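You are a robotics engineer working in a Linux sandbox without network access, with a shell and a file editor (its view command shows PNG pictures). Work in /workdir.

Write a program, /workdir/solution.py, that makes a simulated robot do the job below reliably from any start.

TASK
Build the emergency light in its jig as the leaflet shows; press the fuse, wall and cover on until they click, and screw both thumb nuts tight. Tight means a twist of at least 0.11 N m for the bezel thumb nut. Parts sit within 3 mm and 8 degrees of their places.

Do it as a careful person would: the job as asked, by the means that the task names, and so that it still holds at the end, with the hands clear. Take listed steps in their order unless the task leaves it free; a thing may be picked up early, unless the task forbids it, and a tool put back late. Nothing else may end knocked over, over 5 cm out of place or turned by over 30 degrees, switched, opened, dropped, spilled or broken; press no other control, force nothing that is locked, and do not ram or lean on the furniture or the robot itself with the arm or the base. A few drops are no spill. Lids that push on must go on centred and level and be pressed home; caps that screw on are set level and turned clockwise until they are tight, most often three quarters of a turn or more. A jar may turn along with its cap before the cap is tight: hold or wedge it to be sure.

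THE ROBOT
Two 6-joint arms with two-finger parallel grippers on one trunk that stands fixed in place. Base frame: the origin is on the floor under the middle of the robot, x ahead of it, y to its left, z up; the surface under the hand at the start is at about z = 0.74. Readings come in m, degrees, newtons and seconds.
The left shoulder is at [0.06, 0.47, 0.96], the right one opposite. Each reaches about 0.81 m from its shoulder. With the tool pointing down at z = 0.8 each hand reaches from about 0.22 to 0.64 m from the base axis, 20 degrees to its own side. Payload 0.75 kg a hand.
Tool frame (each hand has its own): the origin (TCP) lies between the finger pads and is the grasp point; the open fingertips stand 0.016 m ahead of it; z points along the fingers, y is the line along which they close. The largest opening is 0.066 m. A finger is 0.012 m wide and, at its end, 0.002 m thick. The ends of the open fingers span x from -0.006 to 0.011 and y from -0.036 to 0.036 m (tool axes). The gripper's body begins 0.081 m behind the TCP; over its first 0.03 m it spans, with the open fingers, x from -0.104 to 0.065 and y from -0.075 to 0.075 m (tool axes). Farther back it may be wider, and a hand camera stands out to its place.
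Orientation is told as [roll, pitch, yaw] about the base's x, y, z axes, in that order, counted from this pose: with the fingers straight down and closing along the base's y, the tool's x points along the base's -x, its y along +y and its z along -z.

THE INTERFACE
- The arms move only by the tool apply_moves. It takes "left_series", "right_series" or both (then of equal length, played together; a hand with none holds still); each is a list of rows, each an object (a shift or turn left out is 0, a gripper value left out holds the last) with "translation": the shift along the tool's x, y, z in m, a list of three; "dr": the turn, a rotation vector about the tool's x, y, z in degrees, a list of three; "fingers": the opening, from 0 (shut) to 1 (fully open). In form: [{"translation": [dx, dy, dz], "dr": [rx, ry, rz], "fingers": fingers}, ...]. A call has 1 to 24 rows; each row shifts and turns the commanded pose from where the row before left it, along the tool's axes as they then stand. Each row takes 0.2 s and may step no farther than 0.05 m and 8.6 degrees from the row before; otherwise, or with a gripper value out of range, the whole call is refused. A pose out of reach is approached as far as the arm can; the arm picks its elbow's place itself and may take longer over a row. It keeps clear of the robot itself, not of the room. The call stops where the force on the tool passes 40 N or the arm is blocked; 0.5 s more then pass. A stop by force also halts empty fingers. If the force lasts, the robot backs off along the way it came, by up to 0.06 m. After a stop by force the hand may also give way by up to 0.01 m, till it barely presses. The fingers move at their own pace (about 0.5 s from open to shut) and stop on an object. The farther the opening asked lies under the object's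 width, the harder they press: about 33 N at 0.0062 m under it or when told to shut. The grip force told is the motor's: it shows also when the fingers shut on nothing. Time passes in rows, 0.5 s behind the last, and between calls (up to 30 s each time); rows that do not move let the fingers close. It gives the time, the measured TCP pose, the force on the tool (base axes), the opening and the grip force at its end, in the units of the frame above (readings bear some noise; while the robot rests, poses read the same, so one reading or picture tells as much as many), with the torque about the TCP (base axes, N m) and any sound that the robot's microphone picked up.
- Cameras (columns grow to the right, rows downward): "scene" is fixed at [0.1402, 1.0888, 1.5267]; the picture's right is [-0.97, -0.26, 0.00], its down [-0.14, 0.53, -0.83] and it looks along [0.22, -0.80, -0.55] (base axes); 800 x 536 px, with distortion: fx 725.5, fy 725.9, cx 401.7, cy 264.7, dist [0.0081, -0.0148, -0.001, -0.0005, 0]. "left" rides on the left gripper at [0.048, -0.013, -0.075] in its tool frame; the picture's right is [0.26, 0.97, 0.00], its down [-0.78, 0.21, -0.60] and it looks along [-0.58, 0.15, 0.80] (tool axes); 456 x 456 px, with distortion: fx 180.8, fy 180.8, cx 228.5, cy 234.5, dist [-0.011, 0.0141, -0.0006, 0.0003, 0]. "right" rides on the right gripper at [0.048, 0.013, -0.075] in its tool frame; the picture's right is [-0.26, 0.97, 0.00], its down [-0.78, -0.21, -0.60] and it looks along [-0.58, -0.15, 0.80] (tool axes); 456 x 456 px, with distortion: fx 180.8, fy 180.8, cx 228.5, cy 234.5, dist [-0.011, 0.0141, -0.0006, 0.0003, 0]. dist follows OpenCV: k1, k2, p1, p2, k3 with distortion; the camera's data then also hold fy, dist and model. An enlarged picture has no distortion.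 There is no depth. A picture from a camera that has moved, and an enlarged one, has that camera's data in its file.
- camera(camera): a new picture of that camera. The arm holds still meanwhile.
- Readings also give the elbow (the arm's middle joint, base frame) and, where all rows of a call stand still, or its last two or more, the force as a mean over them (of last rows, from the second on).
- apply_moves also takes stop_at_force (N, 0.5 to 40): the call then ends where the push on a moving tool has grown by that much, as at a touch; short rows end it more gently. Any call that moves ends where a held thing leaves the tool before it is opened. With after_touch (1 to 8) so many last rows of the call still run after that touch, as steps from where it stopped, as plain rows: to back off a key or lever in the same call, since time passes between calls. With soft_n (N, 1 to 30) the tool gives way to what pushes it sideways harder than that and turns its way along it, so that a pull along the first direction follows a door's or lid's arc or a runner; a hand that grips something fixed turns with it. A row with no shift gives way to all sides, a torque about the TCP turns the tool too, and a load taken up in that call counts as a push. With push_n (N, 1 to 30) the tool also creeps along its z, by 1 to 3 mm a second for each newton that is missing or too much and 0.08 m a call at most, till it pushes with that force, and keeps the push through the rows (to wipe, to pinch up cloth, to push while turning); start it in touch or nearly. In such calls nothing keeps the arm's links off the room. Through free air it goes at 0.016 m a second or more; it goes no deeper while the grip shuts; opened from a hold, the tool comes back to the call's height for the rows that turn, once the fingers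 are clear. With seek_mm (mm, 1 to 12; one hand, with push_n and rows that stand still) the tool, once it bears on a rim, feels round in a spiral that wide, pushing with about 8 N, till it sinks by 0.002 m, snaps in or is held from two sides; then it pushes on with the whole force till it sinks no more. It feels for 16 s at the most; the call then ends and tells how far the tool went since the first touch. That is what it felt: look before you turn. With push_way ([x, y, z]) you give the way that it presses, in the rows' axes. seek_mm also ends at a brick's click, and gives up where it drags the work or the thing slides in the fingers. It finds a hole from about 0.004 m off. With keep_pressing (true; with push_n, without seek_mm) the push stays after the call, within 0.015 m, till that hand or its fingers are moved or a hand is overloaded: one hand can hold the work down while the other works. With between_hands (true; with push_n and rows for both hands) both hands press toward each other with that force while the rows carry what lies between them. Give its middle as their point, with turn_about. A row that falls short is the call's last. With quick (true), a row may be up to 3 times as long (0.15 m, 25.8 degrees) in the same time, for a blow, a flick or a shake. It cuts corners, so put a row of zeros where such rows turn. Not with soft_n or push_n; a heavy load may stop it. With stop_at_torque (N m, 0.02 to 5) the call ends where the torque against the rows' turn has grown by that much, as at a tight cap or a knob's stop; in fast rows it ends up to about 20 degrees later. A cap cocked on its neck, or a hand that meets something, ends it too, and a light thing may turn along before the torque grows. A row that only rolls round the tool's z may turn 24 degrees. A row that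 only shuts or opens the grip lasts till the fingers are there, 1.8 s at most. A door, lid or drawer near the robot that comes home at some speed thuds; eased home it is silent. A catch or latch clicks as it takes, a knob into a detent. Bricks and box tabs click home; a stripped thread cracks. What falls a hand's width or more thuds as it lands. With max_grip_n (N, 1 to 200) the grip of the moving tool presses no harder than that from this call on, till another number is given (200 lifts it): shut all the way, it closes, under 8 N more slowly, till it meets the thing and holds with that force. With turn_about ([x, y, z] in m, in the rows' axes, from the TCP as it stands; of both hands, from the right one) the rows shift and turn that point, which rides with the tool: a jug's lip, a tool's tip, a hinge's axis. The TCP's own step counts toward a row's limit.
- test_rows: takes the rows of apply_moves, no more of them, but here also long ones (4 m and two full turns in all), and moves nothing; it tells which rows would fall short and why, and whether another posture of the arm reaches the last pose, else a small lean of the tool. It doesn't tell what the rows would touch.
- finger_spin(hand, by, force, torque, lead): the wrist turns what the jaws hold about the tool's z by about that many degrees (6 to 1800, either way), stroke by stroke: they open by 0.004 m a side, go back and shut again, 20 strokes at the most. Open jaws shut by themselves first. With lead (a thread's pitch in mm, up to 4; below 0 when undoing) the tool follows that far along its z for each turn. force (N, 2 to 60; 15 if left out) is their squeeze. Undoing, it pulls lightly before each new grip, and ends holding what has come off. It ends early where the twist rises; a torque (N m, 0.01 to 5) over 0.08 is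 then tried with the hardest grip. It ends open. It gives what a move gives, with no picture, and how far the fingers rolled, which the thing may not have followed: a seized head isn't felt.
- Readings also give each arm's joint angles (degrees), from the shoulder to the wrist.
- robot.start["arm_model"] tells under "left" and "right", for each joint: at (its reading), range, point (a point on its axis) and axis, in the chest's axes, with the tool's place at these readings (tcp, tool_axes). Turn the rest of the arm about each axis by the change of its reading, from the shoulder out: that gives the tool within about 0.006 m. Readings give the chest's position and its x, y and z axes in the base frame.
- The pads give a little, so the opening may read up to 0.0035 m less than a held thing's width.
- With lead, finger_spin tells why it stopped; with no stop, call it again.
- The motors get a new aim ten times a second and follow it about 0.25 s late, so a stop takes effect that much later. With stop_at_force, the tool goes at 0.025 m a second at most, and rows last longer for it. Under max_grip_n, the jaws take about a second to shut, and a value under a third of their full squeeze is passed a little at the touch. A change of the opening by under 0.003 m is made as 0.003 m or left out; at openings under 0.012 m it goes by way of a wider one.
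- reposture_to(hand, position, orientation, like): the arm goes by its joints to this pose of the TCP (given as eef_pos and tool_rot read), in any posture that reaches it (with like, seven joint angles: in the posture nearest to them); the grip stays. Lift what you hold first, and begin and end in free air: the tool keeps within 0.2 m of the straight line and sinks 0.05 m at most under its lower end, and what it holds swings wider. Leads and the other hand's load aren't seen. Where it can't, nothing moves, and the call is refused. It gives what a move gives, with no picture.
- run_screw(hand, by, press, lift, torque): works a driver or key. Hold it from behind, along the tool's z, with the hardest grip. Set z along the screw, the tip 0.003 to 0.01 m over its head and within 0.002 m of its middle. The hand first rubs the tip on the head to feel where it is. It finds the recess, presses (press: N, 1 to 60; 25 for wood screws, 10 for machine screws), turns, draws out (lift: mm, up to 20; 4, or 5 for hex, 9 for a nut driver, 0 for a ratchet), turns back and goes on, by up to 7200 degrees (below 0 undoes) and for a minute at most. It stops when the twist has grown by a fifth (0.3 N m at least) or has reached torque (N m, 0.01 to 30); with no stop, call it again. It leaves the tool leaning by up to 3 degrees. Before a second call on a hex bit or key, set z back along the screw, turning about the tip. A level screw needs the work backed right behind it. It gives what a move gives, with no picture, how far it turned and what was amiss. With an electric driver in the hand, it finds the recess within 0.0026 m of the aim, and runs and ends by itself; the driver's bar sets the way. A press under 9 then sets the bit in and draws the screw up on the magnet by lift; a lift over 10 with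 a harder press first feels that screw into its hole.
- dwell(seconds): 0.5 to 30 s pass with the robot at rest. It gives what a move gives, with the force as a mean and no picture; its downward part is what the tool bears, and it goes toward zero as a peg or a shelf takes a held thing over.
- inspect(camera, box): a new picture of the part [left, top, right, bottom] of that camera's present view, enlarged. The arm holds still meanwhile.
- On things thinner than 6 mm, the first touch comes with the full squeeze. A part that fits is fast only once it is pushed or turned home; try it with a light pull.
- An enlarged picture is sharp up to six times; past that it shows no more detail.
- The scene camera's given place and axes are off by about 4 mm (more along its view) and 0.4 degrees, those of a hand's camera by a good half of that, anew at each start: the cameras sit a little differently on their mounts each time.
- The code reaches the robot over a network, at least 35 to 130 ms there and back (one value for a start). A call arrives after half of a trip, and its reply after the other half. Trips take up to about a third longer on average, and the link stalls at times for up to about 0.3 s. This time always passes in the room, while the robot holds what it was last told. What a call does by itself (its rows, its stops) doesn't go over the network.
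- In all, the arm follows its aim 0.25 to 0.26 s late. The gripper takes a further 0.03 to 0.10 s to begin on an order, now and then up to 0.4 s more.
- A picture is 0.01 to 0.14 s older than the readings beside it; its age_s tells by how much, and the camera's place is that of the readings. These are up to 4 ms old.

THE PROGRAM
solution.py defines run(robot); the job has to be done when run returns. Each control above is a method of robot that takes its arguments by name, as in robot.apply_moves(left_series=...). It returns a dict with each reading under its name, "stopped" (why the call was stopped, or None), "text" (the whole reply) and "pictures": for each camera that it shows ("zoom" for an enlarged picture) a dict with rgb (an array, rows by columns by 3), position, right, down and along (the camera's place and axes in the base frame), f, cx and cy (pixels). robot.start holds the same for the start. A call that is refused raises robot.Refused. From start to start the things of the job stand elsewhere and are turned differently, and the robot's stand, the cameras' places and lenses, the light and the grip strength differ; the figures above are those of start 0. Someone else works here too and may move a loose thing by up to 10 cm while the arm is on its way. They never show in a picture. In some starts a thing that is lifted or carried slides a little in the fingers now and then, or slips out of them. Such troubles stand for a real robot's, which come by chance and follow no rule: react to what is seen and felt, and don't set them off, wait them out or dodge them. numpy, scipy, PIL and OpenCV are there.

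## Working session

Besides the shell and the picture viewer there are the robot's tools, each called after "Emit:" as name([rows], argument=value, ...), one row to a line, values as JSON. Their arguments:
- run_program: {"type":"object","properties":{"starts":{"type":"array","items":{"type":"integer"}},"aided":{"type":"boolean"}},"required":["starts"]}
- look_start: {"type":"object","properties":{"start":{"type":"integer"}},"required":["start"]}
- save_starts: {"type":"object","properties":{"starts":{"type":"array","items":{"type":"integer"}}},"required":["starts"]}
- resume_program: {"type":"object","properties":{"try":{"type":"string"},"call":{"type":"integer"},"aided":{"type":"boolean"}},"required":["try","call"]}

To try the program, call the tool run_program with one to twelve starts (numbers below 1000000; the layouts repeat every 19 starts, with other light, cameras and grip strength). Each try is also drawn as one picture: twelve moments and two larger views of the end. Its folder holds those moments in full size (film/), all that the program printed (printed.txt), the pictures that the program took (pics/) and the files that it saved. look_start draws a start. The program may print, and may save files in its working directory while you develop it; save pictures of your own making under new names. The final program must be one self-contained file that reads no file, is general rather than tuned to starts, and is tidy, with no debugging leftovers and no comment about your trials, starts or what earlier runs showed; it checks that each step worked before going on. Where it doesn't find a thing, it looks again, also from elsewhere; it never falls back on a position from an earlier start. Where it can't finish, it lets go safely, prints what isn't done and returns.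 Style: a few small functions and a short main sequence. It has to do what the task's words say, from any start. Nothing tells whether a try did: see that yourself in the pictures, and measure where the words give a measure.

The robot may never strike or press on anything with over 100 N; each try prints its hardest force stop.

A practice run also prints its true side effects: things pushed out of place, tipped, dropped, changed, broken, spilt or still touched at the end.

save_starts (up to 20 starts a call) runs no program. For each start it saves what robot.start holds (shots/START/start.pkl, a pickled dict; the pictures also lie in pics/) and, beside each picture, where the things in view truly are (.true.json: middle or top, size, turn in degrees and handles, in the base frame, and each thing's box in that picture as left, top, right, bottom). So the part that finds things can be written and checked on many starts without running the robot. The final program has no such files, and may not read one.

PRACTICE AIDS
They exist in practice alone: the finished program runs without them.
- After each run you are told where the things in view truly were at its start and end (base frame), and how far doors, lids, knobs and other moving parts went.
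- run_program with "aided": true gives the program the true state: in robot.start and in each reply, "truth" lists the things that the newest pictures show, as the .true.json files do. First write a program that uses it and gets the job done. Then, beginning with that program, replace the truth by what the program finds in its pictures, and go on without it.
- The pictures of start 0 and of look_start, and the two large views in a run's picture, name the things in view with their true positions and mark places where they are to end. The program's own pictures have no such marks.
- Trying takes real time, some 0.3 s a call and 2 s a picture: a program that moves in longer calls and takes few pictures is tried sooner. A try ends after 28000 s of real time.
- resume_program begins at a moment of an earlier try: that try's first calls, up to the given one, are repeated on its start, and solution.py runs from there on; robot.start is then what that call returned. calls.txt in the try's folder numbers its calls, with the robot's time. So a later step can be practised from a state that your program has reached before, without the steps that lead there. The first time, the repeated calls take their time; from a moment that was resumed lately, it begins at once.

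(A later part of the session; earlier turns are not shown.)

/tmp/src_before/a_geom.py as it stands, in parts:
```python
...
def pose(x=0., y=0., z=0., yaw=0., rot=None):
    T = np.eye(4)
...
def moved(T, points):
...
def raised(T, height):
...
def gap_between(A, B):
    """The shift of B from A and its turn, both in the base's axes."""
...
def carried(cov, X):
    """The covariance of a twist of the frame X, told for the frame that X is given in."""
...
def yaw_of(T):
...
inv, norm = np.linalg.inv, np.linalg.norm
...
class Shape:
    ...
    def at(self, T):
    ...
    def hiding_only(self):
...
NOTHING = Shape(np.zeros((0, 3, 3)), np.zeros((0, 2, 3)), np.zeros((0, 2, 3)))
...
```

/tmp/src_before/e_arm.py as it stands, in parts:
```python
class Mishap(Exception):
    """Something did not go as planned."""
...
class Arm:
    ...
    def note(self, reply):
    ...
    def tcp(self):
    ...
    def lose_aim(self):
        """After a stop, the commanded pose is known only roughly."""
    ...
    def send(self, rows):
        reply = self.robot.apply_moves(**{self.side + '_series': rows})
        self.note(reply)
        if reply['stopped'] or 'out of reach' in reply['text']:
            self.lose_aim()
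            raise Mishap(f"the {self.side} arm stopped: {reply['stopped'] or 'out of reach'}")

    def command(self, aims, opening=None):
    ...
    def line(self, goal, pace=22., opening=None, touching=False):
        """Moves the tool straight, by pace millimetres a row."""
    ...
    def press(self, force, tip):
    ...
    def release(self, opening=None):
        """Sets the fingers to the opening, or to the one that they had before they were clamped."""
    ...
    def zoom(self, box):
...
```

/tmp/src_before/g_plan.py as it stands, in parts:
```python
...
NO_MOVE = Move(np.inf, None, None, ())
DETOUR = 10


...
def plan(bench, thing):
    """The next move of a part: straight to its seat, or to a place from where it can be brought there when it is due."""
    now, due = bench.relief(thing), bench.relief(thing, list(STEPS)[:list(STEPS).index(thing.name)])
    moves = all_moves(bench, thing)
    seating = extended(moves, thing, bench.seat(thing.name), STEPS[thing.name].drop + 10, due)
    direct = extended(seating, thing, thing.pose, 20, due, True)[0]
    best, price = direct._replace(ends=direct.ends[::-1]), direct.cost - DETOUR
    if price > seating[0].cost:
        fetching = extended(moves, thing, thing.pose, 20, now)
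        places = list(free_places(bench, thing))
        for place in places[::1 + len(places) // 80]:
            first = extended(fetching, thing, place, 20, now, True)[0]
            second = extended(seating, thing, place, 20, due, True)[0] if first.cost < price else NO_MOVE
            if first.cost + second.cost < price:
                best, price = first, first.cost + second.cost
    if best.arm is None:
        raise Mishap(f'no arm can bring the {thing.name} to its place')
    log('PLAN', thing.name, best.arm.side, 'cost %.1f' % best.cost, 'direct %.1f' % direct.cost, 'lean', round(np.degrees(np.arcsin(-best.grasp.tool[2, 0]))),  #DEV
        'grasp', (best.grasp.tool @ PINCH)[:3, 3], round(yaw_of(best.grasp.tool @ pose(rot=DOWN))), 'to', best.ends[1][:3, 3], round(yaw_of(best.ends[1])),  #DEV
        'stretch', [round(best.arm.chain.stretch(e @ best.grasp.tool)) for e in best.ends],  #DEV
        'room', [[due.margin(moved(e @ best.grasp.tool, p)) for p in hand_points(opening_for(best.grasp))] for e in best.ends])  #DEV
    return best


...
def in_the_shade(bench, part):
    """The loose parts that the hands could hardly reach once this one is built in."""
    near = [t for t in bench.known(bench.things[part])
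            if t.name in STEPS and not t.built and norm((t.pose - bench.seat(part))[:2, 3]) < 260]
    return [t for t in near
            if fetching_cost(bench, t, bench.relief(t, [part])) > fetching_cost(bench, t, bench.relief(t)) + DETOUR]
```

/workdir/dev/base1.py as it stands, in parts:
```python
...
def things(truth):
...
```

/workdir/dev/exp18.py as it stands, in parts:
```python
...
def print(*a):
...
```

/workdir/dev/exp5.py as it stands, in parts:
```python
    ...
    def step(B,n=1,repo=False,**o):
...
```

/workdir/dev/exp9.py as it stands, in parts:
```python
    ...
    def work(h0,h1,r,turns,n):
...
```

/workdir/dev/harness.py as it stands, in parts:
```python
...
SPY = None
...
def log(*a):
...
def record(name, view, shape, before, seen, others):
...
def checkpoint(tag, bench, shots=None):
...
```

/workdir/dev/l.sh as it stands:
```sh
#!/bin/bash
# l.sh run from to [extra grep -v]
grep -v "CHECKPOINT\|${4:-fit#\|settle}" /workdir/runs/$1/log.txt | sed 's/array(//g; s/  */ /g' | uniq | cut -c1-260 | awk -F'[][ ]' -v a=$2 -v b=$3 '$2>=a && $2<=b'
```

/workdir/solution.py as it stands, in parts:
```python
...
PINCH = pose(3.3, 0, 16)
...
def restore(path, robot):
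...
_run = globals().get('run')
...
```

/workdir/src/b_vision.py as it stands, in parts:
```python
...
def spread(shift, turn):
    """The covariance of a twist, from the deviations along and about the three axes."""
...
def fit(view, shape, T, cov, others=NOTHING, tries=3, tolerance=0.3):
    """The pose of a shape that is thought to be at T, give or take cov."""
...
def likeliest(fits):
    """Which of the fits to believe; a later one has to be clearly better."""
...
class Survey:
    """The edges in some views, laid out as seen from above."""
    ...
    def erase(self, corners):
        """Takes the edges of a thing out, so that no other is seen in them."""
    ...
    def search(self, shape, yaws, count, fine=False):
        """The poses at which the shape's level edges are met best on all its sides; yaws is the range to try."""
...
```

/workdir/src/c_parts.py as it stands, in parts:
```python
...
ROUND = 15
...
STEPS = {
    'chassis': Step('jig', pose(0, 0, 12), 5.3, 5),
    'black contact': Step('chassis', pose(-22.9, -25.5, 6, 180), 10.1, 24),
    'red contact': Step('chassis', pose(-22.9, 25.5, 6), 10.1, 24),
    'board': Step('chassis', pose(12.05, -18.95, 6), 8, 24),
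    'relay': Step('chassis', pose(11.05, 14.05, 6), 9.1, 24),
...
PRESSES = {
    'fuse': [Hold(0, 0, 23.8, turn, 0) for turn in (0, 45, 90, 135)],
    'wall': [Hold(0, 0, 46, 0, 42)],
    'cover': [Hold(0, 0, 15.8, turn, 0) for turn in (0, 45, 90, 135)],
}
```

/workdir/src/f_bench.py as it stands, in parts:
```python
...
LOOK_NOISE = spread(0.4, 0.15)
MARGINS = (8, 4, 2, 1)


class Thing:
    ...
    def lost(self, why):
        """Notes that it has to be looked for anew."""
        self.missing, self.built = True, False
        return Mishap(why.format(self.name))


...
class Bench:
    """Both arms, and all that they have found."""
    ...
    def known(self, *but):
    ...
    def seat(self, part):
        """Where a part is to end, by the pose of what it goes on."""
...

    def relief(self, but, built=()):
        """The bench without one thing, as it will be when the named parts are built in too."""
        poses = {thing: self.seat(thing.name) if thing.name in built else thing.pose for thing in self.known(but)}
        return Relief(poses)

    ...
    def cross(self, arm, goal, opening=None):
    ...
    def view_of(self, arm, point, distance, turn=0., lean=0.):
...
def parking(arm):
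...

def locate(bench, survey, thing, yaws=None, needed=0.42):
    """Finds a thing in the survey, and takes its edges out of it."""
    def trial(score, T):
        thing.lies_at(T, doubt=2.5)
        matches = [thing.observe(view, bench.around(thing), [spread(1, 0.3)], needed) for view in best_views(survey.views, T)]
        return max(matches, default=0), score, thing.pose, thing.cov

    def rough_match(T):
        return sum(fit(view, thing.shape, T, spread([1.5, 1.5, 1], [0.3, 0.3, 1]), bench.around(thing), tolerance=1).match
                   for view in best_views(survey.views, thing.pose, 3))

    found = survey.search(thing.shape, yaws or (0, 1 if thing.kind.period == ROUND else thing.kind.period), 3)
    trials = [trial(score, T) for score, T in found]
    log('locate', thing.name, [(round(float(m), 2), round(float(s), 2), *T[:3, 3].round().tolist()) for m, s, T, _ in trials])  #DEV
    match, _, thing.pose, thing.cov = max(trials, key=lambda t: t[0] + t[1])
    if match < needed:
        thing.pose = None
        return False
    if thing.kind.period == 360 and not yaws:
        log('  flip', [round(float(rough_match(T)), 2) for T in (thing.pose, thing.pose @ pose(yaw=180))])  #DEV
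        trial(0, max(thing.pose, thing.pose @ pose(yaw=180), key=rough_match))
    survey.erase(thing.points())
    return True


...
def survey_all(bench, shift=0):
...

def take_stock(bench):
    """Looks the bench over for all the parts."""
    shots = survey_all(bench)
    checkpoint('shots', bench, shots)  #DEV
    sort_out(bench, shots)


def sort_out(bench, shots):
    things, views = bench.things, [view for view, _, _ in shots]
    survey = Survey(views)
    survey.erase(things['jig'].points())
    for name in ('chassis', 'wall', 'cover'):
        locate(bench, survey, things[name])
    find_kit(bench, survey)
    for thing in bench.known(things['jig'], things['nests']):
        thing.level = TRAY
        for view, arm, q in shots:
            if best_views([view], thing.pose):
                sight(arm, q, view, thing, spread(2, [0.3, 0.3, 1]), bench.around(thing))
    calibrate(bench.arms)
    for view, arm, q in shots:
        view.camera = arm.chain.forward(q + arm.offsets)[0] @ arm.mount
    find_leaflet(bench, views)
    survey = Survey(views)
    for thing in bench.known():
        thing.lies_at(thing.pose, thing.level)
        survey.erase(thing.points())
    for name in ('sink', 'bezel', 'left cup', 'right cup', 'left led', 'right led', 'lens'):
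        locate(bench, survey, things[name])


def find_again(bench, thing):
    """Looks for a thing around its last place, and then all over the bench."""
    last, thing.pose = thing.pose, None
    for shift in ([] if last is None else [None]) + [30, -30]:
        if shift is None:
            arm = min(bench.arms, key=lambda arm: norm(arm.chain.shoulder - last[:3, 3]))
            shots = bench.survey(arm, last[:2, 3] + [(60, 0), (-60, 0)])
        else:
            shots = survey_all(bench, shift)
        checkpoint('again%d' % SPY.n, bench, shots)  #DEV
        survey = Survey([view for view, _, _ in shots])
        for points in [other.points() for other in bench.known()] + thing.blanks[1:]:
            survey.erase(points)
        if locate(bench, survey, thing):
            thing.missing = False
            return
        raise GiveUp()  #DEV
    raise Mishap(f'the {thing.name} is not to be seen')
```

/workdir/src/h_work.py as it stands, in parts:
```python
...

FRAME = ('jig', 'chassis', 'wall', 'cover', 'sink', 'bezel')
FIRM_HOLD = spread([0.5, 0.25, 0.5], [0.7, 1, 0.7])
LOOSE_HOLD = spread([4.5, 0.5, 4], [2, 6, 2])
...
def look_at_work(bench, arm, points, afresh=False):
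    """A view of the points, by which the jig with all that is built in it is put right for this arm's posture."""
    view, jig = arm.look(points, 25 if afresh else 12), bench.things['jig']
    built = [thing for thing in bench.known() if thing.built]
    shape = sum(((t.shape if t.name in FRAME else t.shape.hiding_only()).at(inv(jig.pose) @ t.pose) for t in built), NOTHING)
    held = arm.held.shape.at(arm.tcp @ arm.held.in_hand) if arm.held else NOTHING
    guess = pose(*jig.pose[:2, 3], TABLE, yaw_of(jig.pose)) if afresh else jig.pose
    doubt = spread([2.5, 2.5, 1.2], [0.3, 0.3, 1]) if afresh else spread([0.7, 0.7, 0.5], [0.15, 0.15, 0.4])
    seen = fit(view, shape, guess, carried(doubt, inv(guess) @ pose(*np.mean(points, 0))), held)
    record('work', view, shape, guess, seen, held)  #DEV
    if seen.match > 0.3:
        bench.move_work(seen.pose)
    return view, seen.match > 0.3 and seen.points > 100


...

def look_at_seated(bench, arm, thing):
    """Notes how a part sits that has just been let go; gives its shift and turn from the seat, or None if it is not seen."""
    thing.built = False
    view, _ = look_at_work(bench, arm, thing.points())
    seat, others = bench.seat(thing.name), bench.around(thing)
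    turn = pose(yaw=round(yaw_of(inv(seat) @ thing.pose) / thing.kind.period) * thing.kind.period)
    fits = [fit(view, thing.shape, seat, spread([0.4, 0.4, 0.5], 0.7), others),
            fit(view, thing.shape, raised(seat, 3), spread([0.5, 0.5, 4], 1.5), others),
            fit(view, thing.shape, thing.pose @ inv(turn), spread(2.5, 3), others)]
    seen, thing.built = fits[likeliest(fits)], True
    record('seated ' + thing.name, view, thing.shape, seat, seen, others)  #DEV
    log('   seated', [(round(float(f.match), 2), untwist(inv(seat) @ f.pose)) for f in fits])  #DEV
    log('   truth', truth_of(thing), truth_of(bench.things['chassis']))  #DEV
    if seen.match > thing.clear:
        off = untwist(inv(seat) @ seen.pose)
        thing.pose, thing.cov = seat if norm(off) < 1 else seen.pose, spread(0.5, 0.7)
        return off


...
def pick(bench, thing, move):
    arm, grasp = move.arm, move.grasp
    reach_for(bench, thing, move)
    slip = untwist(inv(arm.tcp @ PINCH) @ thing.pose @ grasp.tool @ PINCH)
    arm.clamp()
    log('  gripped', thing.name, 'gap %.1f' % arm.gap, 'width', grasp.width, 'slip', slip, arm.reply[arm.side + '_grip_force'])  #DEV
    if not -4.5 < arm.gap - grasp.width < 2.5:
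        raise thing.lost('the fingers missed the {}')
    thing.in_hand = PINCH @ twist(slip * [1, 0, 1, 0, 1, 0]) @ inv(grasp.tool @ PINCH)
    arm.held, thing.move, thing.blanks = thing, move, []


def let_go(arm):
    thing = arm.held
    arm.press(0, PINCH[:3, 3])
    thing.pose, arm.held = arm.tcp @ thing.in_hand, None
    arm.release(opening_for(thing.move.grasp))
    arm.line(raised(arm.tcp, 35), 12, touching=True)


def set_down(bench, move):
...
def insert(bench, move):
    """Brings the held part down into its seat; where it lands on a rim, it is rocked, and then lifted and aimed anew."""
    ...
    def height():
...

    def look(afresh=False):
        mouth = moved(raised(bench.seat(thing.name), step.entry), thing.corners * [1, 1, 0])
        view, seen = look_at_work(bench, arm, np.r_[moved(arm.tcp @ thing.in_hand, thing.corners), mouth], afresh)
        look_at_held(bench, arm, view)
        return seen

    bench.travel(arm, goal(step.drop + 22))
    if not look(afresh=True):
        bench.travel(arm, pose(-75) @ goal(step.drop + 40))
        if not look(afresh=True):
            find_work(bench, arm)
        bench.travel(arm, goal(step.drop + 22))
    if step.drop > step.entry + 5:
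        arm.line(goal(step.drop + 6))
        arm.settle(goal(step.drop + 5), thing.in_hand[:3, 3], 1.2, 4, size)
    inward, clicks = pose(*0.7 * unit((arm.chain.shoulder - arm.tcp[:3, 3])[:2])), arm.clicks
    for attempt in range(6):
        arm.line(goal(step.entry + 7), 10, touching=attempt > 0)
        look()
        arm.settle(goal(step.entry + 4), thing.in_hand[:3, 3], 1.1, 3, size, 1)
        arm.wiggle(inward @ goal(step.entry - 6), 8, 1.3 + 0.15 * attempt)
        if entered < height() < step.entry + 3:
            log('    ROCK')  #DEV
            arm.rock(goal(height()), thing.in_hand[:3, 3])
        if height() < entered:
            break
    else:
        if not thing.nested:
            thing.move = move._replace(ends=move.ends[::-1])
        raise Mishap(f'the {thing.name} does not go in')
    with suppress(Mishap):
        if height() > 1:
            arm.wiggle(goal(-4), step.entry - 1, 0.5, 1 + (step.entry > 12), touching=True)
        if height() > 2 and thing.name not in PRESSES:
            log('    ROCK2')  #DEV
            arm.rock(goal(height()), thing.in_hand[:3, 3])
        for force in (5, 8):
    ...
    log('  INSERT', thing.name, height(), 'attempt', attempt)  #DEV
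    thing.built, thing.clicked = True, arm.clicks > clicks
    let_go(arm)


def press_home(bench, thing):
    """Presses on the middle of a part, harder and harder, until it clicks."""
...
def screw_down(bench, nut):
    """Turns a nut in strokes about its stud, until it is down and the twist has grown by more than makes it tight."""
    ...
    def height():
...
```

```bash
cd /workdir && python - <<'E'
def sub(f,a,b):
    s=open(f).read(); assert s.count(a)==1,(f,a,s.count(a))
    open(f,'w').write(s.replace(a,b))
F='src/f_bench.py';H='src/h_work.py';G='src/g_plan.py';A='src/e_arm.py'
sub(F,"""        self.missing, self.built = True, False
        return Mishap(why.format(self.name))
""","""        self.missing = True
        return Mishap(why.format(self.name))

    def send_back(self):
        \"\"\"Makes the place that it was taken from the end of its move.\"\"\"
        self.move = self.move._replace(ends=self.move.ends[:1] * 2)
""")
sub(F,"""    def relief(self, but, built=()):""","""    def work(self):
        \"\"\"The shape of the jig with all that is built in it; the small parts in it only hide its edges.\"\"\"
        to_jig = inv(self.things['jig'].pose)
        return sum(((t.shape if t.name in FRAME else t.shape.hiding_only()).at(to_jig @ t.pose)
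                    for t in self.known() if t.built), NOTHING)

    def move_work(self, T):
        shift = T @ inv(self.things['jig'].pose)
        for thing in self.known():
            if thing.built:
                thing.pose = shift @ thing.pose

    def relief(self, but, built=()):""")
sub(F,"MARGINS = (8, 4, 2, 1)\n","MARGINS = (8, 4, 2, 1)\nFRAME = ('jig', 'chassis', 'wall', 'cover', 'sink', 'bezel')\n")
sub(H,"FRAME = ('jig', 'chassis', 'wall', 'cover', 'sink', 'bezel')\n","")
sub(H,"""    built = [thing for thing in bench.known() if thing.built]
    shape = sum(((t.shape if t.name in FRAME else t.shape.hiding_only()).at(inv(jig.pose) @ t.pose) for t in built), NOTHING)
""","")
sub(H,"""    seen = fit(view, shape, guess, carried(doubt, inv(guess) @ pose(*np.mean(points, 0))), held)
    record('work', view, shape, guess, seen, held)  #DEV""","""    seen = fit(view, bench.work(), guess, carried(doubt, inv(guess) @ pose(*np.mean(points, 0))), held)
    record('work', view, bench.work(), guess, seen, held)  #DEV""")
sub(H,"def look_at_seated(bench, arm, thing):","def look_at_seated(bench, arm, thing, afresh=False):")
sub(H,"""    view, _ = look_at_work(bench, arm, thing.points())
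    seat,""","""    view, _ = look_at_work(bench, arm, thing.points(), afresh)
    seat,""")
sub(H,"""        thing.pose, thing.cov = seat if norm(off) < 1 else seen.pose, spread(0.5, 0.7)
""","""        thing.pose, thing.cov, thing.missing = seat if norm(off) < 1 else seen.pose, spread(0.5, 0.7), False
""")
sub(H,"""    arm.held, thing.move, thing.blanks = thing, move, []
""","""    arm.held, thing.move, thing.built, thing.blanks = thing, move._replace(ends=(thing.pose, move.ends[1])), False, []
""")
sub(H,"""        if not look(afresh=True):
            find_work(bench, arm)
""","""        if not look(afresh=True) and work_has_moved(bench, next(other for other in bench.arms if other is not arm)):
            thing.send_back()
            raise Mishap('the jig has been moved')
""")
sub(H,"""        if height() < entered:
            break
    else:
        if not thing.nested:
            thing.move = move._replace(ends=move.ends[::-1])
""","""        if height() < entered and norm((arm.tcp @ thing.in_hand - bench.seat(thing.name))[:2, 3]) < 5:
            break
    else:
        if not thing.nested:
            thing.send_back()
""")
s=open(F).read()
i=s.index('def take_stock');j=s.index('def sort_out')
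s=s[:i]+'''def take_stock(bench):
    """Looks the bench over for all the parts, and from other places again while one is not found."""
    shots = []
    for shift in (0, 35, -35):
        shots += survey_all(bench, shift)
        checkpoint('shots', bench, shots)  #DEV
        sort_out(bench, shots)
        unseen = [thing.name for thing in bench.things.values() if thing.pose is None]
        if not unseen:
            return
    raise Mishap('not to be seen: ' + ', '.join(unseen))


'''+s[j:]
i=s.index('def find_again')
s=s[:i]+'''def find_again(bench, thing):
    """Looks for a thing around its last place, turned much as it was, and then all over the bench."""
    last, thing.pose, thing.built = thing.pose, None, False
    arm = min(bench.arms, key=lambda arm: norm(arm.chain.shoulder - last[:3, 3]))
    for shift in (None, 30, -30):
        shots = bench.survey(arm, last[:2, 3] + [(60, 0), (-60, 0)]) if shift is None else survey_all(bench, shift)
        checkpoint('again%d' % SPY.n, bench, shots)  #DEV
        survey = Survey([view for view, _, _ in shots])
        for points in [other.points() for other in bench.known()] + thing.blanks[1:]:
            survey.erase(points)
        if locate(bench, survey, thing, yaw_of(last) + np.array([-40, 41])) or locate(bench, survey, thing):
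            thing.missing = False
            return
    thing.pose = last
    raise Mishap(f'the {thing.name} is not to be seen')


def work_has_moved(bench, arm):
    """Looks for the jig from above; where it stands elsewhere, all that is built in it is taken to have gone along."""
    jig = bench.things['jig']
    bench.view_of(arm, jig.pose[:3, 3], 380)
    view, yaw = arm.zoom([88, 0, 368, 280]), yaw_of(jig.pose)
    guesses = [jig.pose] + [T for _, T in Survey([view]).search(jig.shape, (yaw - 40, yaw + 41), 2)]
    fits = [fit(view, bench.work(), T, spread([4, 4, 2], [0.3, 0.3, 2])) for T in guesses]
    seen, before = fits[likeliest(fits)], jig.pose
    record('jig again', view, bench.work(), before, seen, NOTHING)  #DEV
    if seen.match > 0.4:
        bench.move_work(seen.pose)
    return norm(gap_between(before, jig.pose)) > 10
'''
s=s.replace("yaws or (0, 1 if thing.kind.period == ROUND else thing.kind.period), 3)","yaws or (0, 1 if thing.kind.period == ROUND else thing.kind.period), 3)")
s=s.replace("locate(bench, survey, thing, yaw_of(last) + np.array([-40, 41]))","locate(bench, survey, thing, (yaw_of(last) - 40, yaw_of(last) + 41))")
open(F,'w').write(s)
sub(G,"DETOUR = 10\n","DETOUR, SHADE = 4.5, 10\n")
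sub(G,"direct.cost - DETOUR\n","direct.cost - DETOUR * (3 if thing.nested else 1)\n")
sub(G,"bench.relief(t)) + DETOUR]","bench.relief(t)) + SHADE]")
sub(A,"""        reply = self.robot.apply_moves(**{self.side + '_series': rows})
        self.note(reply)
        if reply['stopped'] or 'out of reach' in reply['text']:
            self.lose_aim()
            raise Mishap(f"the {self.side} arm stopped: {reply['stopped'] or 'out of reach'}")
""","""        try:
            self.note(self.robot.apply_moves(**{self.side + '_series': rows}))
            trouble = self.reply['stopped'] or ('out of reach' in self.reply['text'] and 'out of reach')
        except self.robot.Refused as refusal:
            trouble = refusal
        if trouble:
            self.lose_aim()
            raise Mishap(f'the {self.side} arm stopped: {trouble}')
""")
E
cat > src/i_main.py <<'E'


# ---------------------------------------------------------------- the job

def move_nearer(bench, thing, move):
    pick(bench, thing, move)
    set_down(bench, move)


def at_seat(bench, thing, move):
    return norm((move.ends[1] - bench.seat(thing.name))[:3, 3]) < 15


def fetch(bench, thing):
    """Gets a part into the hand that can seat it, after the parts that it would put out of reach have been moved."""
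    for lost in [t for t in bench.things.values() if t.missing]:
        find_again(bench, lost)
    for other in in_the_shade(bench, thing.name):
        move_nearer(bench, other, plan(bench, other))
    for _ in range(3):
        move = plan(bench, thing)
        if at_seat(bench, thing, move):
            return pick(bench, thing, move)
        move_nearer(bench, thing, move)
    raise Mishap(f'the {thing.name} cannot be brought within reach')


def in_place(off, proud=0.):
    """Whether a part is near enough to its seat, if it may stand that much higher."""
    return off is not None and norm([*off[:2], max(off[2] - proud, 0)]) < 2.4 and norm(off[3:]) < 5.5


def sits_well(bench, arm, thing, afresh=False):
    """Looks whether a part sits in its place; one that clicks is pressed until it does."""
    off = look_at_seated(bench, arm, thing, afresh)
    for _ in range(3):
        if thing.name in PRESSES and not thing.clicked and in_place(off, 4):
            off = look_at_seated(bench, press_home(bench, thing), thing)
    log('RESULT', thing.name, off, thing.clicked)  #DEV
    if thing.name in PRESSES:
        return thing.clicked or (in_place(off) and off[2] < 0.5)
    return in_place(off)


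def second_look(bench, thing):
    """Whether a part that has been put in sits well after all, as seen from one arm or the other."""
    thing.missing = True
    for arm in sorted(bench.arms, key=lambda arm: arm is not thing.move.arm):
        bench.view_of(arm, thing.points().mean(0), 150)
        if sits_well(bench, arm, thing, afresh=True):
            thing.missing = False
            return True
    return False


def fit_part(bench, thing):
    """Takes a part from wherever it is, in a hand, askew in its seat or on the bench, to its seat."""
    for arm in bench.arms:
        if arm.held and not (arm.held is thing and at_seat(bench, thing, thing.move)):
            set_down(bench, arm.held.move)
    if thing.built and second_look(bench, thing):
        return
    if all(arm.held is None for arm in bench.arms):
        fetch(bench, thing)
    checkpoint('held ' + thing.name, bench)  #DEV
    insert(bench, thing.move)
    if not sits_well(bench, thing.move.arm, thing):
        raise Mishap(f'the {thing.name} does not sit in its place')


def tighten(bench, nut):
    if nut.missing or not nut.built:
        fit_part(bench, nut)
    screw_down(bench, nut)


def back_off(bench):
    """After a mishap: notes what has been dropped, frees the empty fingers and lifts the hands."""
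    for arm in bench.arms:
        thing = arm.held
        if thing and arm.gap < thing.move.grasp.width / 3:
            thing.pose, arm.held = arm.tcp @ thing.in_hand, None
            thing.built = norm((thing.pose - bench.seat(thing.name))[:2, 3]) < 15
            print(thing.lost('the {} has slipped out of the fingers'))
            log('DROPPED', thing.name, thing.pose[:3, 3])  #DEV
        with suppress(Mishap):
            if not arm.held:
                arm.release()
            if arm.tcp[2, 3] < 950:
                arm.line(raised(arm.tcp, 40), 12, touching=True)


def persist(bench, step, *things):
    """Tries a step again and again; tells whether it came off."""
    for _ in range(8):
        try:
            step(bench, *things)
            return True
        except Mishap as trouble:
            print(trouble)
            log('MISHAP', trouble)  #DEV
            back_off(bench)
    return False


def clear_away(bench):
    """Puts back what a hand still holds, and takes both hands off the work."""
    for arm in bench.arms:
        if arm.held:
            arm.held.send_back()
            set_down(bench, arm.held.move)
    for arm in bench.arms:
        bench.cross(arm, parking(arm))


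def run(robot):
    bench = Bench(robot)
    steps = [('find the jig', learn_arms), ('find the parts', take_stock)]
    steps += [(f'fit the {name}', fit_part, bench.things[name]) for name in STEPS]
    steps += [(f'tighten the {name}', tighten, bench.things[name]) for name in ('left nut', 'right nut')]
    while steps and persist(bench, *steps[0][1:]):
        checkpoint('after ' + steps[0][0], bench)  #DEV
        steps.pop(0)
    persist(bench, clear_away)
    print('Not done: ' + ', '.join(step[0] for step in steps) if steps else 'The light is built.')
E
cat /tmp/o1.txt /tmp/o2.txt | cut -c1-330
```

```text
23 52  cha 0.55/0.20(+0.94) wal 0.70/0.38(+0.47) cov 0.75/0.42(+0.29) kit 0.54 sin 0.78/0.27 bez 0.74/0.36 cup 0.64/0.52 cup 0.52/0.24 led 0.70/0.66 led 0.66/0.24 len 0.58/0.20 | missing [] flips [] bad []
27 53  cha 0.46/0.24(+0.62) wal 0.71/0.29(+0.24) cov 0.68/0.51(+0.13) kit 0.54 sin 0.66/0.28 bez 0.81/0.27 cup 0.64/0.47 cup 0.47/0.20 led 0.68/0.62 led 0.62/0.34 len 0.50/0.24 | missing [] flips [] bad []
28 59  cha 0.59/0.25(+0.95) wal 0.80/0.47(+0.78) cov 0.78/0.32(+0.46) kit 0.50 sin 0.61/0.30 bez 0.75/0.37 cup 0.80/0.74 cup 0.74/0.24 led 0.70/0.70 led 0.70/0.27 len 0.75/0.25 | missing [] flips [] bad [('led', [6.0, -2.0, -3.0])]
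31 57  cha 0.64/0.28(+0.66) wal 0.81/0.45(+0.86) cov 0.84/0.39(+0.26) kit 0.52 sin 0.85/0.51 bez 0.70/0.36 cup 0.71/0.67 cup 0.67/0.24 led 0.73/0.75 led 0.75/0.29 len 0.60/0.20 | missing [] flips [] bad []
19 60  cha 0.54/0.18(+0.52) wal 0.76/0.27(+0.43) cov 0.72/0.24(+0.34) kit 0.60 sin 0.67/0.32 bez 0.75/0.21 cup 0.65/0.57 cup 0.57/0.24 led 0.72/0.69 led 0.69/0.29 len 0.57/0.28 | missing [] flips [] bad []
24 52  cha 0.60/0.23(+0.36) wal 0.72/0.38(+0.28) cov 0.78/0.38(+0.41) kit 0.64 sin 0.69/0.41 bez 0.75/0.38 cup 0.75/0.64 cup 0.64/0.29 led 0.73/0.71 led 0.71/0.29 len 0.79/0.25 | missing [] flips [] bad []
29 50  cha 0.58/0.27(+0.34) wal 0.71/0.25(+0.99) cov 0.88/0.50(+0.14) kit 0.59 sin 0.84/0.46 bez 0.76/0.47 cup 0.58/0.72 cup 0.72/0.29 led 0.73/0.75 led 0.75/0.27 len 0.78/0.35 | missing [] flips [] bad []
32 55  cha 0.56/0.27(+0.56) wal 0.72/0.40(+0.69) cov 0.73/0.38(+0.58) kit 0.59 sin 0.93/0.46 bez 0.75/0.23 cup 0.57/0.59 cup 0.59/0.20 led 0.66/0.69 led 0.69/0.35 len 0.47/0.26 | missing [] flips [] bad []
34 55  cha 0.52/0.28(+0.74) wal 0.73/0.36(+0.58) cov 0.55/0.25(-0.45) kit 0.71 sin 0.76/0.35 bez 0.93/0.35 cup 0.55/0.47 cup 0.47/0.22 led 0.70/0.71 led 0.71/0.27 len 0.62/0.25 | missing [] flips [] bad [('chassis', [6.0, 2.0, 0.0]), ('wall', [6.0, 0.0, -0.0])]
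35 58  cha 0.59/0.23(+0.63) wal 0.73/0.33(+0.88) cov 0.75/0.34(+0.36) kit 0.57 sin 0.86/0.54 bez 0.65/0.42 cup 0.53/0.67 cup 0.67/0.28 led 0.69/0.69 led 0.69/0.24 len 0.69/0.25 | missing [] flips [] bad []
```

```bash
cd /workdir && python - <<'E'
def sub(f,a,b):
    s=open(f).read(); assert s.count(a)==1,(f,a,s.count(a))
    open(f,'w').write(s.replace(a,b))
F='src/f_bench.py';H='src/h_work.py';G='src/g_plan.py';A='src/e_arm.py'
sub(F,"yaws=None, needed=0.42","yaws=None, needed=0.39")
sub(H,"""def let_go(arm):
    thing = arm.held
    arm.press(0, PINCH[:3, 3])
    thing.pose, arm.held = arm.tcp @ thing.in_hand, None
""","""def let_go(arm, built=False):
    thing = arm.held
    arm.press(0, PINCH[:3, 3])
    thing.pose, thing.built, arm.held = arm.tcp @ thing.in_hand, built, None
""")
sub(H,"""    thing.built, thing.clicked = True, arm.clicks > clicks
    let_go(arm)
""","""    let_go(arm, built=True)
    thing.clicked = arm.clicks > clicks
""")
sub(H,"""    view, _ = look_at_work(bench, arm, thing.points(), afresh)
""","""    view, _ = look_at_work(bench, arm, np.r_[thing.points(), moved(bench.seat(thing.name), thing.corners)], afresh)
""")
E
cat > dev/exp25.py <<'E'
LIMIT=400
def dev_run(robot):
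    bench,_,_=restore('/workdir/runs/034_start21/ck_held_chassis.pkl',robot)
    T=bench.things
    persist(bench,fit_part,T['chassis'])
    persist(bench,fit_part,T['black contact'])
    print(second_look(bench,T['black contact']))
    print(work_has_moved(bench,bench.arms[0]))
    find_again(bench,T['relay'])
    persist(bench,fit_part,T['relay'])
    persist(bench,clear_away)
E
cat > dev/whole.py <<'E'
LIMIT=4200
def dev_run(robot):
    _run(robot)
E
dev/mk.sh dev/exp25.py; python -m pyflakes solution.py 2>&1 | head; python - <<'E'
import ast,builtins
src=open('/workdir/solution.py').read();t=ast.parse(src)
defined=set(dir(builtins))
for n in ast.walk(t):
    if isinstance(n,(ast.FunctionDef,ast.ClassDef)): defined.add(n.name)
    if isinstance(n,ast.Name) and isinstance(n.ctx,ast.Store): defined.add(n.id)
    if isinstance(n,ast.arg): defined.add(n.arg)
    if isinstance(n,ast.alias): defined.add((n.asname or n.name).split('.')[0])
    if isinstance(n,ast.ExceptHandler) and n.name: defined.add(n.name)
print({n.id for n in ast.walk(t) if isinstance(n,ast.Name)}-defined)
E
```

```text
python3.13: No module named pyflakes
set()
```

Emit:
resume_program(try="034_start21", call=168, aided=true)

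```text
start 21: the program ran to its end; ended at 704 s after 224 calls; force stops 0; side effects: none; picture: runs/042_start21/film.png
truly, at the start (base frame, m): light chassis middle [0.296, 0.3, 0.759], turned -90.0 degrees; heat sink middle [0.286, 0.154, 0.754], turned -90.0 degrees; lamp lens middle [0.362, 0.154, 0.75], turned -90.0 degrees; reflector cup middle [0.44, 0.186, 0.756], turned -90.0 degrees; led module middle [0.592, 0.258, 0.748], turned -44.0 degrees; reflector cup middle [0.296, 0.049, 0.752], turned -41.0 degrees; led module middle [0.519, 0.201, 0.752], turned 152.0 degrees; lens bezel middle [0.498, -0.353, 0.75], turned 8.0 degrees; red battery contact middle [0.357, -0.196, 0.763], turned -90.0 degrees; black battery contact middle [0.289, -0.196, 0.763], turned -90.0 degrees; changeover relay middle [0.296, -0.253, 0.762], turned -90.0 degrees; charger board middle [0.36, -0.253, 0.757], turned -90.0 degrees; capacitor middle [0.296, -0.31, 0.757], turned -90.0 degrees; switch panel middle [0.44, -0.216, 0.761], turned -90.0 degrees; socket panel middle [0.437, -0.288, 0.761], turned -90.0 degrees; housing wall middle [0.404, 0.3, 0.772], turned -90.0 degrees
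truly, at the end (base frame, m): light chassis middle [0.424, -0.03, 0.767], turned -90.0 degrees; heat sink middle [0.286, 0.154, 0.754], turned -90.0 degrees; lamp lens middle [0.362, 0.154, 0.75], turned -90.0 degrees; reflector cup middle [0.44, 0.186, 0.756], turned -90.0 degrees; led module middle [0.592, 0.258, 0.748], turned -44.0 degrees; reflector cup middle [0.296, 0.049, 0.752], turned -41.0 degrees; led module middle [0.519, 0.201, 0.752], turned 152.0 degrees; lens bezel middle [0.497, -0.353, 0.75], turned 9.0 degrees; red battery contact middle [0.356, -0.198, 0.763], turned -90.0 degrees; black battery contact middle [0.404, -0.007, 0.777], turned 90.0 degrees; changeover relay middle [0.313, -0.232, 0.762], turned -84.0 degrees; charger board middle [0.359, -0.255, 0.757], turned -89.0 degrees; capacitor middle [0.295, -0.312, 0.757], turned -90.0 degrees; switch panel middle [0.438, -0.217, 0.761], turned -90.0 degrees; socket panel middle [0.436, -0.289, 0.761], turned -89.0 degrees; housing wall middle [0.404, 0.3, 0.772], turned -90.0 degrees
True
False
the relay is not where it was
the relay is not where it was
the relay is not where it was
the relay is not to be seen
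WATCHDOG
END calls 392 clock 703.8 real 403 cpu 181
```

```bash
cd /workdir && dev/l.sh 042_start21 168 400 "settle" | cut -c1-220; ls runs/042_start21/*.pkl
```

```text
[171 281] fit#0 work m=0.81 n=484 d=[-0.99 -0.51 -0.24 0.24 0.15 0.27]
[171 281] fit#1 held chassis m=0.57 n=875 d=[ 0.69 -0.06 0.44 -0.08 -1.8 -0.04]
[171 281] held [0.57, 0.58, 0.57]
[173 284] fit#2 work m=0.82 n=525 d=[ 0.08 -0.26 0.2 -0.02 0.09 -0.11]
[173 284] fit#3 held chassis m=0.58 n=920 d=[-0.01 -0.01 0.04 0.03 -0.04 -0.01]
[173 284] held [0.58, 0.58, 0.58]
[175 290] at [-0.05 -0.19 3.98 -0.43 -0.3 -0.41] [2.5, -4.1, -3.4]
[175 290] ROCK
[175 290] at [-0.05 -0.19 3.98 -0.43 -0.3 -0.41] [2.5, -4.1, -3.4]
[176 295] at [-0.25 -0.72 2.04 -0.32 -0.11 -0.35] [4.8, -5.3, 4.2]
[177 297] at [-0.23 -0.57 0.36 -0.42 0.19 -0.31] [3.5, -4.6, -2.5]
[177 297] INSERT chassis 0.35689274898504664 attempt 0
[181 302] fit#4 work m=0.66 n=1295 d=[ 0.15 -0.02 0.26 -0.03 0. -0.14]
[181 302] fit#5 seated chassis m=0.59 n=1089 d=[ 0.17 -0.07 -0.43 -0.47 -0.17 -0.22]
[181 302] seated [(0.59, [ 0.17, -0.07, -0.43, -0.47, -0.17, -0.22])), (0.6, [ 0.2 , -0.08, -0.51, -0.54, -0.18, -0.23])), (0.6, [ 0.22, -0.09, -0.55, -0.57, -0.21, -0.24]))]
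[181 302] truth ([424., -30., 767.]), 'yaw', -90.0, 'tilt', 0, [0.752, 0.782]) ([424., -30., 767.]), 'yaw', -90.0, 'tilt', 0, [0.752, 0.782])
[181 302] RESULT chassis [ 0.17 -0.07 -0.43 -0.47 -0.17 -0.22] False
[181 302] PLAN black contact right cost 2.0 direct 2.0 lean 10 grasp [ 0. 0. 29.37] 0 to [398.09 -6.6 758.23] 90 stretch [389, 547] room [[8, 8], [8, 8]]
[184 315] fit#6 black contact m=0.87 n=164 d=[ 0.48 0.52 -0.09 -0.01 -0.02 -0.5 ]
[186 316] fit#7 black contact m=0.94 n=272 d=[ 0.2 -0.11 -0.26 -0.03 0.03 -0.01]
[189 320] down 25.8 [ 1.03 2.09 1.92 0.41 -0.2 0.02]
[191 321] fit#8 black contact m=0.92 n=280 d=[ 0.06 0.13 -0.09 -0. 0.05 -0.05]
[192 322] gripped black contact gap 6.8 width 7.8 slip [ 0.5 -0.15 -0.92 0.02 0.3 0.02] 33.1
[197 332] fit#9 work m=0.73 n=1219 d=[ 1.64 0.45 0.06 -0.07 -0.07 0.09]
[197 332] fit#10 held black contact m=0.83 n=141 d=[-0.24 -0.19 -0.07 -0.41 0.34 -0.02]
[197 332] held [0.83, 0.82, 0.82]
[200 336] fit#11 work m=0.79 n=935 d=[-0.18 -0.26 0.23 -0.05 0. 0.05]
[200 336] fit#12 held black contact m=0.87 n=220 d=[ 0.07 0.02 0.03 -0.11 -0.53 -0.02]
[200 336] held [0.87, 0.88, 0.89]
[202 341] at [-0.45 -0.01 7.19 0.03 -0.22 -0.15] [-5.6, -7.1, 1.3]
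[203 343] at [ 0.71 0.87 -1.27 -0.16 -0.31 -0.03] [-3.0, -3.3, 3.5]
[203 343] INSERT black contact -1.2680875394177065 attempt 0
[207 348] fit#13 work m=0.72 n=1175 d=[ 0.14 0.16 -0.02 -0.05 -0.03 0.06]
[207 348] fit#14 seated black contact m=0.91 n=271 d=[ 0.16 -0.32 -0.03 0.02 0.05 0.12]
[207 348] seated [(0.91, [ 0.16, -0.32, -0.03, 0.02, 0.05, 0.12])), (0.91, [ 0.16, -0.34, -0.26, 0.03, 0.32, 0.15])), (0.93, [ 0.74, -0.48, -1.18, 0.02, 0.11, -0. ]))]
[207 348] truth ([404., -7., 777.]), 'yaw', 90.0, 'tilt', 0, [0.758, 0.796]) ([424., -30., 767.]), 'yaw', -90.0, 'tilt', 0, [0.752, 0.782])
[207 348] RESULT black contact [ 0.16 -0.32 -0.03 0.02 0.05 0.12] False
[209 350] fit#15 work m=0.76 n=1388 d=[-0.12 -0.23 0.21 -0.15 -0.02 -0.04]
[209 350] fit#16 seated black contact m=0.88 n=170 d=[ 0.18 -0.31 -0.01 0.01 -0.15 0.42]
[209 350] seated [(0.88, [ 0.18, -0.31, -0.01, 0.01, -0.15, 0.42])), (0.88, [ 0.18, -0.37, 0.24, -0.15, -0.31, 0.67])), (0.89, [ 0.65, -0.56, -0.71, -0.24, -0.77, 0.51]))]
[209 350] truth ([404., -7., 777.]), 'yaw', 90.0, 'tilt', 0, [0.758, 0.796]) ([424., -30., 767.]), 'yaw', -90.0, 'tilt', 0, [0.752, 0.782])
[209 350] RESULT black contact [ 0.18 -0.31 -0.01 0.01 -0.15 0.42] False
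[212 358] fit#17 jig again m=0.61 n=1592 d=[-0.96 -0.6 -0.87 0. 0.01 -0.28]
[219 368] fit#18 relay m=0.19 n=100 d=[ 1.1 -0.37 1.11 0.03 0.01 -4.47]
[219 368] fit#19 relay m=0.29 n=45 d=[ 2.95 1.46 1.1 -0.04 0.03 -3.28]
[219 368] fit#20 relay m=0.20 n=85 d=[ 1.49 1.39 0.06 0. -0.03 7.21]
[219 368] fit#21 relay m=0.41 n=91 d=[-1.2 -3.85 0.43 -0.14 -0.01 4.08]
[219 368] locate relay [(0.29, 0.12, 359.0, -361.0, 742.0), (0.2, 0.08, 237.0, -178.0, 742.0), (0.41, 0.07, 267.0, -182.0, 742.0)]
[219 368] PLAN relay right cost 1.8 direct 1.8 lean 10 grasp [ 0. 0. 12.87] 180 to [437.34 -40.91 757.31] -90 stretch [329, 547] room [[4, 8], [4, 8]]
[221 380] fit#22 relay m=0.39 n=190 d=[ 8.25 1.88 -0.12 0.01 0.02 -0.93]
[221 380] MISHAP the relay is not where it was
[230 390] fit#23 relay m=0.35 n=35 d=[ 5.07 0.82 -2.97 -0.01 0.06 -5.52]
[230 390] fit#24 relay m=0.38 n=36 d=[ 5.14 -0.8 -3.46 0.03 0.06 1.8 ]
[230 390] fit#25 relay m=0.28 n=70 d=[-1.46 -1.36 0.39 0.02 0. -0.24]
[230 390] fit#26 relay m=0.21 n=67 d=[-8.08 6.2 2.28 -0.11 -0.03 1.4 ]
[230 390] locate relay [(0.35, 0.07, 300.0, 92.0, 742.0), (0.38, 0.07, 312.0, 91.0, 742.0), (0.28, 0.06, 292.0, 20.0, 742.0)]
[230 390] fit#27 relay m=0.44 n=38 d=[ 0.52 -5.88 -3.52 0.07 0.05 1.02]
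[230 390] fit#28 relay m=0.27 n=58 d=[ 0.12 -2.17 -1.38 0.04 -0.01 0.19]
[230 390] fit#29 relay m=0.28 n=81 d=[-0.73 -1.98 0.21 -0. 0.06 -5.68]
[230 390] fit#30 relay m=0.25 n=67 d=[-6.72 7.68 1.64 -0.04 -0.01 0.66]
[230 390] locate relay [(0.44, 0.07, 309.0, 87.0, 738.0), (0.27, 0.07, 433.0, 82.0, 742.0), (0.28, 0.06, 294.0, 21.0, 742.0)]
[230 390] flip [0.43, 0.44]
[230 390] fit#31 relay m=0.43 n=35 d=[ 3.89 -5.38 2.71 0.06 0.04 -2.27]
[238 429] PLAN relay left cost 0.9 direct inf lean 5 grasp [ 0. 0. 12.44] 90 to [316. -20. 742.] -120 stretch [437, 540] room [[8, 8], [8, 8]]
[241 438] fit#32 relay m=0.35 n=178 d=[ 3.48 7.95 2.67 -0.36 -0.03 0.93]
[241 438] MISHAP the relay is not where it was
[250 447] fit#33 relay m=0.34 n=84 d=[ -3.94 0.82 0.64 0.01 -0.05 -13.4 ]
[250 447] fit#34 relay m=0.11 n=42 d=[-1.35 4.82 0.25 -0.02 -0. -7.4 ]
[250 447] fit#35 relay m=0.32 n=42 d=[-2.5 4.94 -2.72 -0.07 0.01 1.35]
[250 447] fit#36 relay m=0.14 n=62 d=[ 2.25 -2.93 0.3 0.02 0.01 -0.77]
[250 447] locate relay [(0.34, 0.07, 277.0, 77.0, 742.0), (0.32, 0.07, 354.0, 379.0, 742.0), (0.14, 0.07, 438.0, 166.0, 742.0)]
[250 447] fit#37 relay m=0.23 n=60 d=[ 0.37 0.1 0.11 0. 0. -2.3 ]
[250 447] fit#38 relay m=0.38 n=30 d=[-0.36 -0.27 0.02 0. -0. -2.23]
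[250 447] fit#39 relay m=0.14 n=65 d=[ 2.16 2.53 0.62 -0.01 -0.01 -3.45]
[250 447] fit#40 relay m=0.26 n=84 d=[-0.97 0.99 -0.03 0.01 -0.01 2.3 ]
[250 447] fit#41 relay m=0.41 n=31 d=[ 1.26 1.3 -0.17 -0.01 0.01 -18.21]
[250 447] locate relay [(0.38, 0.09, 257.0, 79.0, 742.0), (0.14, 0.07, 439.0, 167.0, 742.0), (0.41, 0.07, 280.0, 75.0, 742.0)]
[250 447] flip [0.31, 0.3]
[250 447] fit#42 relay m=0.33 n=83 d=[-1.7 -2.5 -0.53 0.05 0. 10.71]
[257 475] PLAN relay left cost 6.3 direct inf lean 25 grasp [ 0. 0. 14.11] 90 to [316. -8. 742.] -150 stretch [379, 454] room [[1, 8], [8, 8]]
[260 484] fit#43 relay m=0.39 n=156 d=[-11.77 18.11 2.32 -0.05 -0.03 8.87]
[260 484] MISHAP the relay is not where it was
[269 493] fit#44 relay m=0.30 n=82 d=[-0.97 1.2 0.2 0.01 0.02 1.72]
[269 493] fit#45 relay m=0.16 n=70 d=[-0.21 -3.45 0.02 0.02 0.04 -2.31]
[269 493] fit#46 relay m=0.08 n=44 d=[-0.36 -0.39 -0.02 0.01 -0. 4.41]
[269 493] fit#47 relay m=0.19 n=82 d=[-0.02 -3.67 0.68 0.07 -0. 2.07]
[269 493] fit#48 relay m=0.15 n=35 d=[ 0.29 -1.32 0.07 0.01 0. -2.54]
[269 493] locate relay [(0.3, 0.09, 268.0, -156.0, 742.0), (0.16, 0.07, 243.0, 74.0, 742.0), (0.19, 0.07, 390.0, 94.0, 742.0)]
[269 493] fit#49 relay m=0.32 n=78 d=[ 1.88 -0.92 0.37 -0.02 -0. 2.01]
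[269 493] fit#50 relay m=0.23 n=70 d=[ 2.56 -9.56 1.09 0.03 0.02 -0.41]
[269 493] fit#51 relay m=0.16 n=85 d=[ 0.35 -2.99 -0.28 0. -0.02 -5.08]
[269 493] fit#52 relay m=0.07 n=49 d=[ 0.05 -1.65 0.02 -0.01 0. -1.3 ]
[269 493] locate relay [(0.32, 0.09, 267.0, -156.0, 742.0), (0.23, 0.09, 252.0, 96.0, 742.0), (0.16, 0.08, 246.0, 81.0, 742.0)]
[307 549] fit#53 relay m=0.30 n=105 d=[-4.76 4.28 2.81 -0.08 -0.01 -2.11]
[307 549] fit#54 relay m=0.29 n=56 d=[ 0.92 3.51 0.97 -0. 0. -6.79]
[307 549] fit#55 relay m=0.26 n=94 d=[ 5.07 -0.66 -0.96 -0.03 0.03 -0.84]
[307 549] fit#56 relay m=0.28 n=77 d=[-1.27 7.46 4.09 -0.02 -0.01 2.24]
[307 549] locate relay [(0.3, 0.21, 591.0, -458.0, 742.0), (0.26, 0.16, 659.0, -523.0, 742.0), (0.28, 0.16, 513.0, -546.0, 742.0)]
[307 549] fit#57 relay m=0.28 n=92 d=[ 2.37 0.38 -1.33 0.03 0.02 4.73]
[307 549] fit#58 relay m=0.29 n=105 d=[-0.34 5.51 2.99 -0.1 0.03 -4.12]
[307 549] fit#59 relay m=0.26 n=60 d=[ 2.38 -1.1 -0.57 -0.01 -0.01 8.16]
[307 549] fit#60 relay m=0.27 n=108 d=[-3.79 2.23 -1.54 0.05 -0.07 -5.99]
[307 549] locate relay [(0.28, 0.22, 511.0, -544.0, 742.0), (0.29, 0.18, 595.0, -456.0, 742.0), (0.27, 0.16, 621.0, -436.0, 742.0)]
[345 605] fit#61 relay m=0.22 n=120 d=[ 3.77 0.33 0.23 0.04 -0.05 -6.63]
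[345 605] fit#62 relay m=0.36 n=77 d=[ 1.4 -2.83 -1.7 0.04 0.03 13.94]
[345 605] fit#63 relay m=0.20 n=93 d=[-0.57 -1.74 -0.22 -0.06 0.01 0.63]
[345 605] fit#64 relay m=0.15 n=148 d=[-2.62 -1.09 -1.77 -0.02 -0.04 7.94]
[345 605] fit#65 relay m=0.35 n=63 d=[ 2.2 6.88 2.13 -0.06 0.01 -9.16]
[345 605] locate relay [(0.36, 0.2, 511.0, -548.0, 742.0), (0.2, 0.12, 593.0, -459.0, 742.0), (0.35, 0.12, 505.0, -532.0, 742.0)]
[345 605] fit#66 relay m=0.24 n=121 d=[ 0.45 3.22 0.23 -0.07 0.04 0.38]
[345 605] fit#67 relay m=0.33 n=79 d=[-3.53 1.07 -1.58 0. -0.04 7.12]
[345 605] fit#68 relay m=0.16 n=146 d=[ 3.36 0.26 -1.77 0.03 0.02 3.84]
[345 605] fit#69 relay m=0.27 n=63 d=[-0.65 -6.94 2.17 0.06 -0.02 -5.51]
[345 605] fit#70 relay m=0.28 n=79 d=[-0.12 -0.58 0.26 -0.04 0.01 -0.29]
[345 605] locate relay [(0.33, 0.24, 509.0, -549.0, 742.0), (0.27, 0.14, 504.0, -532.0, 742.0), (0.28, 0.12, 636.0, -520.0, 742.0)]
[345 605] MISHAP the relay is not to be seen
[353 631] fit#71 relay m=0.30 n=81 d=[-1.68 0.16 0.84 -0.04 -0.04 3.76]
[353 631] fit#72 relay m=0.21 n=60 d=[ 3.16 -2.32 0.53 0.02 0.02 -0.84]
[353 631] fit#73 relay m=0.15 n=84 d=[-1.42 -2.63 0.27 0.02 0.02 -7.22]
[353 631] fit#74 relay m=0.08 n=42 d=[ 0.47 -0.12 -0.07 0. 0. 0.86]
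[353 631] locate relay [(0.3, 0.09, 267.0, -156.0, 742.0), (0.21, 0.07, 436.0, 165.0, 742.0), (0.15, 0.06, 240.0, 77.0, 742.0)]
[353 631] fit#75 relay m=0.26 n=78 d=[ 1.02 -1.13 0.52 0.04 0.01 7.89]
[353 631] fit#76 relay m=0.19 n=71 d=[-0.93 5.88 0.46 -0.05 -0.01 1.14]
[353 631] fit#77 relay m=0.14 n=82 d=[-2.92 -0.32 0.29 0. -0.02 -3.01]
[353 631] fit#78 relay m=0.08 n=41 d=[-0.95 -1.55 0.07 0. -0.01 3.32]
[353 631] locate relay [(0.26, 0.09, 267.0, -156.0, 742.0), (0.19, 0.08, 249.0, 100.0, 742.0), (0.14, 0.08, 241.0, 76.0, 742.0)]
[391 680] fit#79 relay m=0.28 n=110 d=[ 1.01 3.26 1.49 0.07 0. -2.58]
[391 680] fit#80 relay m=0.32 n=54 d=[ 1.23 2.29 0.5 -0. 0.01 -7.33]
[391 680] fit#81 relay m=0.18 n=94 d=[ 1.79 5.81 3.03 -0.05 -0.01 10.92]
[391 680] fit#82 relay m=0.28 n=86 d=[-4.61 -0.75 -0.97 0. -0.04 1.36]
[391 680] locate relay [(0.32, 0.19, 592.0, -459.0, 742.0), (0.18, 0.17, 515.0, -544.0, 742.0), (0.28, 0.16, 683.0, -552.0, 742.0)]
[391 680] fit#83 relay m=0.31 n=93 d=[ 2.48 0.06 -1.22 0.03 0. 4.81]
[391 680] fit#84 relay m=0.27 n=106 d=[-3.81 3.53 0.64 -0.02 -0.02 -1.27]
[391 680] fit#85 relay m=0.32 n=54 d=[ 1.12 2.34 0.54 -0. 0.01 -5.6 ]
[391 680] fit#86 relay m=0.27 n=87 d=[-0.61 3.82 -0.13 0.02 -0.01 2.52]
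[391 680] locate relay [(0.31, 0.21, 511.0, -544.0, 742.0), (0.32, 0.2, 592.0, -459.0, 742.0), (0.27, 0.17, 681.0, -549.0, 742.0)]
runs/042_start21/ck_again219.pkl
runs/042_start21/ck_again230.pkl
runs/042_start21/ck_again250.pkl
runs/042_start21/ck_again269.pkl
runs/042_start21/ck_again307.pkl
runs/042_start21/ck_again345.pkl
runs/042_start21/ck_again353.pkl
runs/042_start21/ck_again391.pkl
runs/042_start21/ck_held_black_contact.pkl
runs/042_start21/ck_held_chassis.pkl
```

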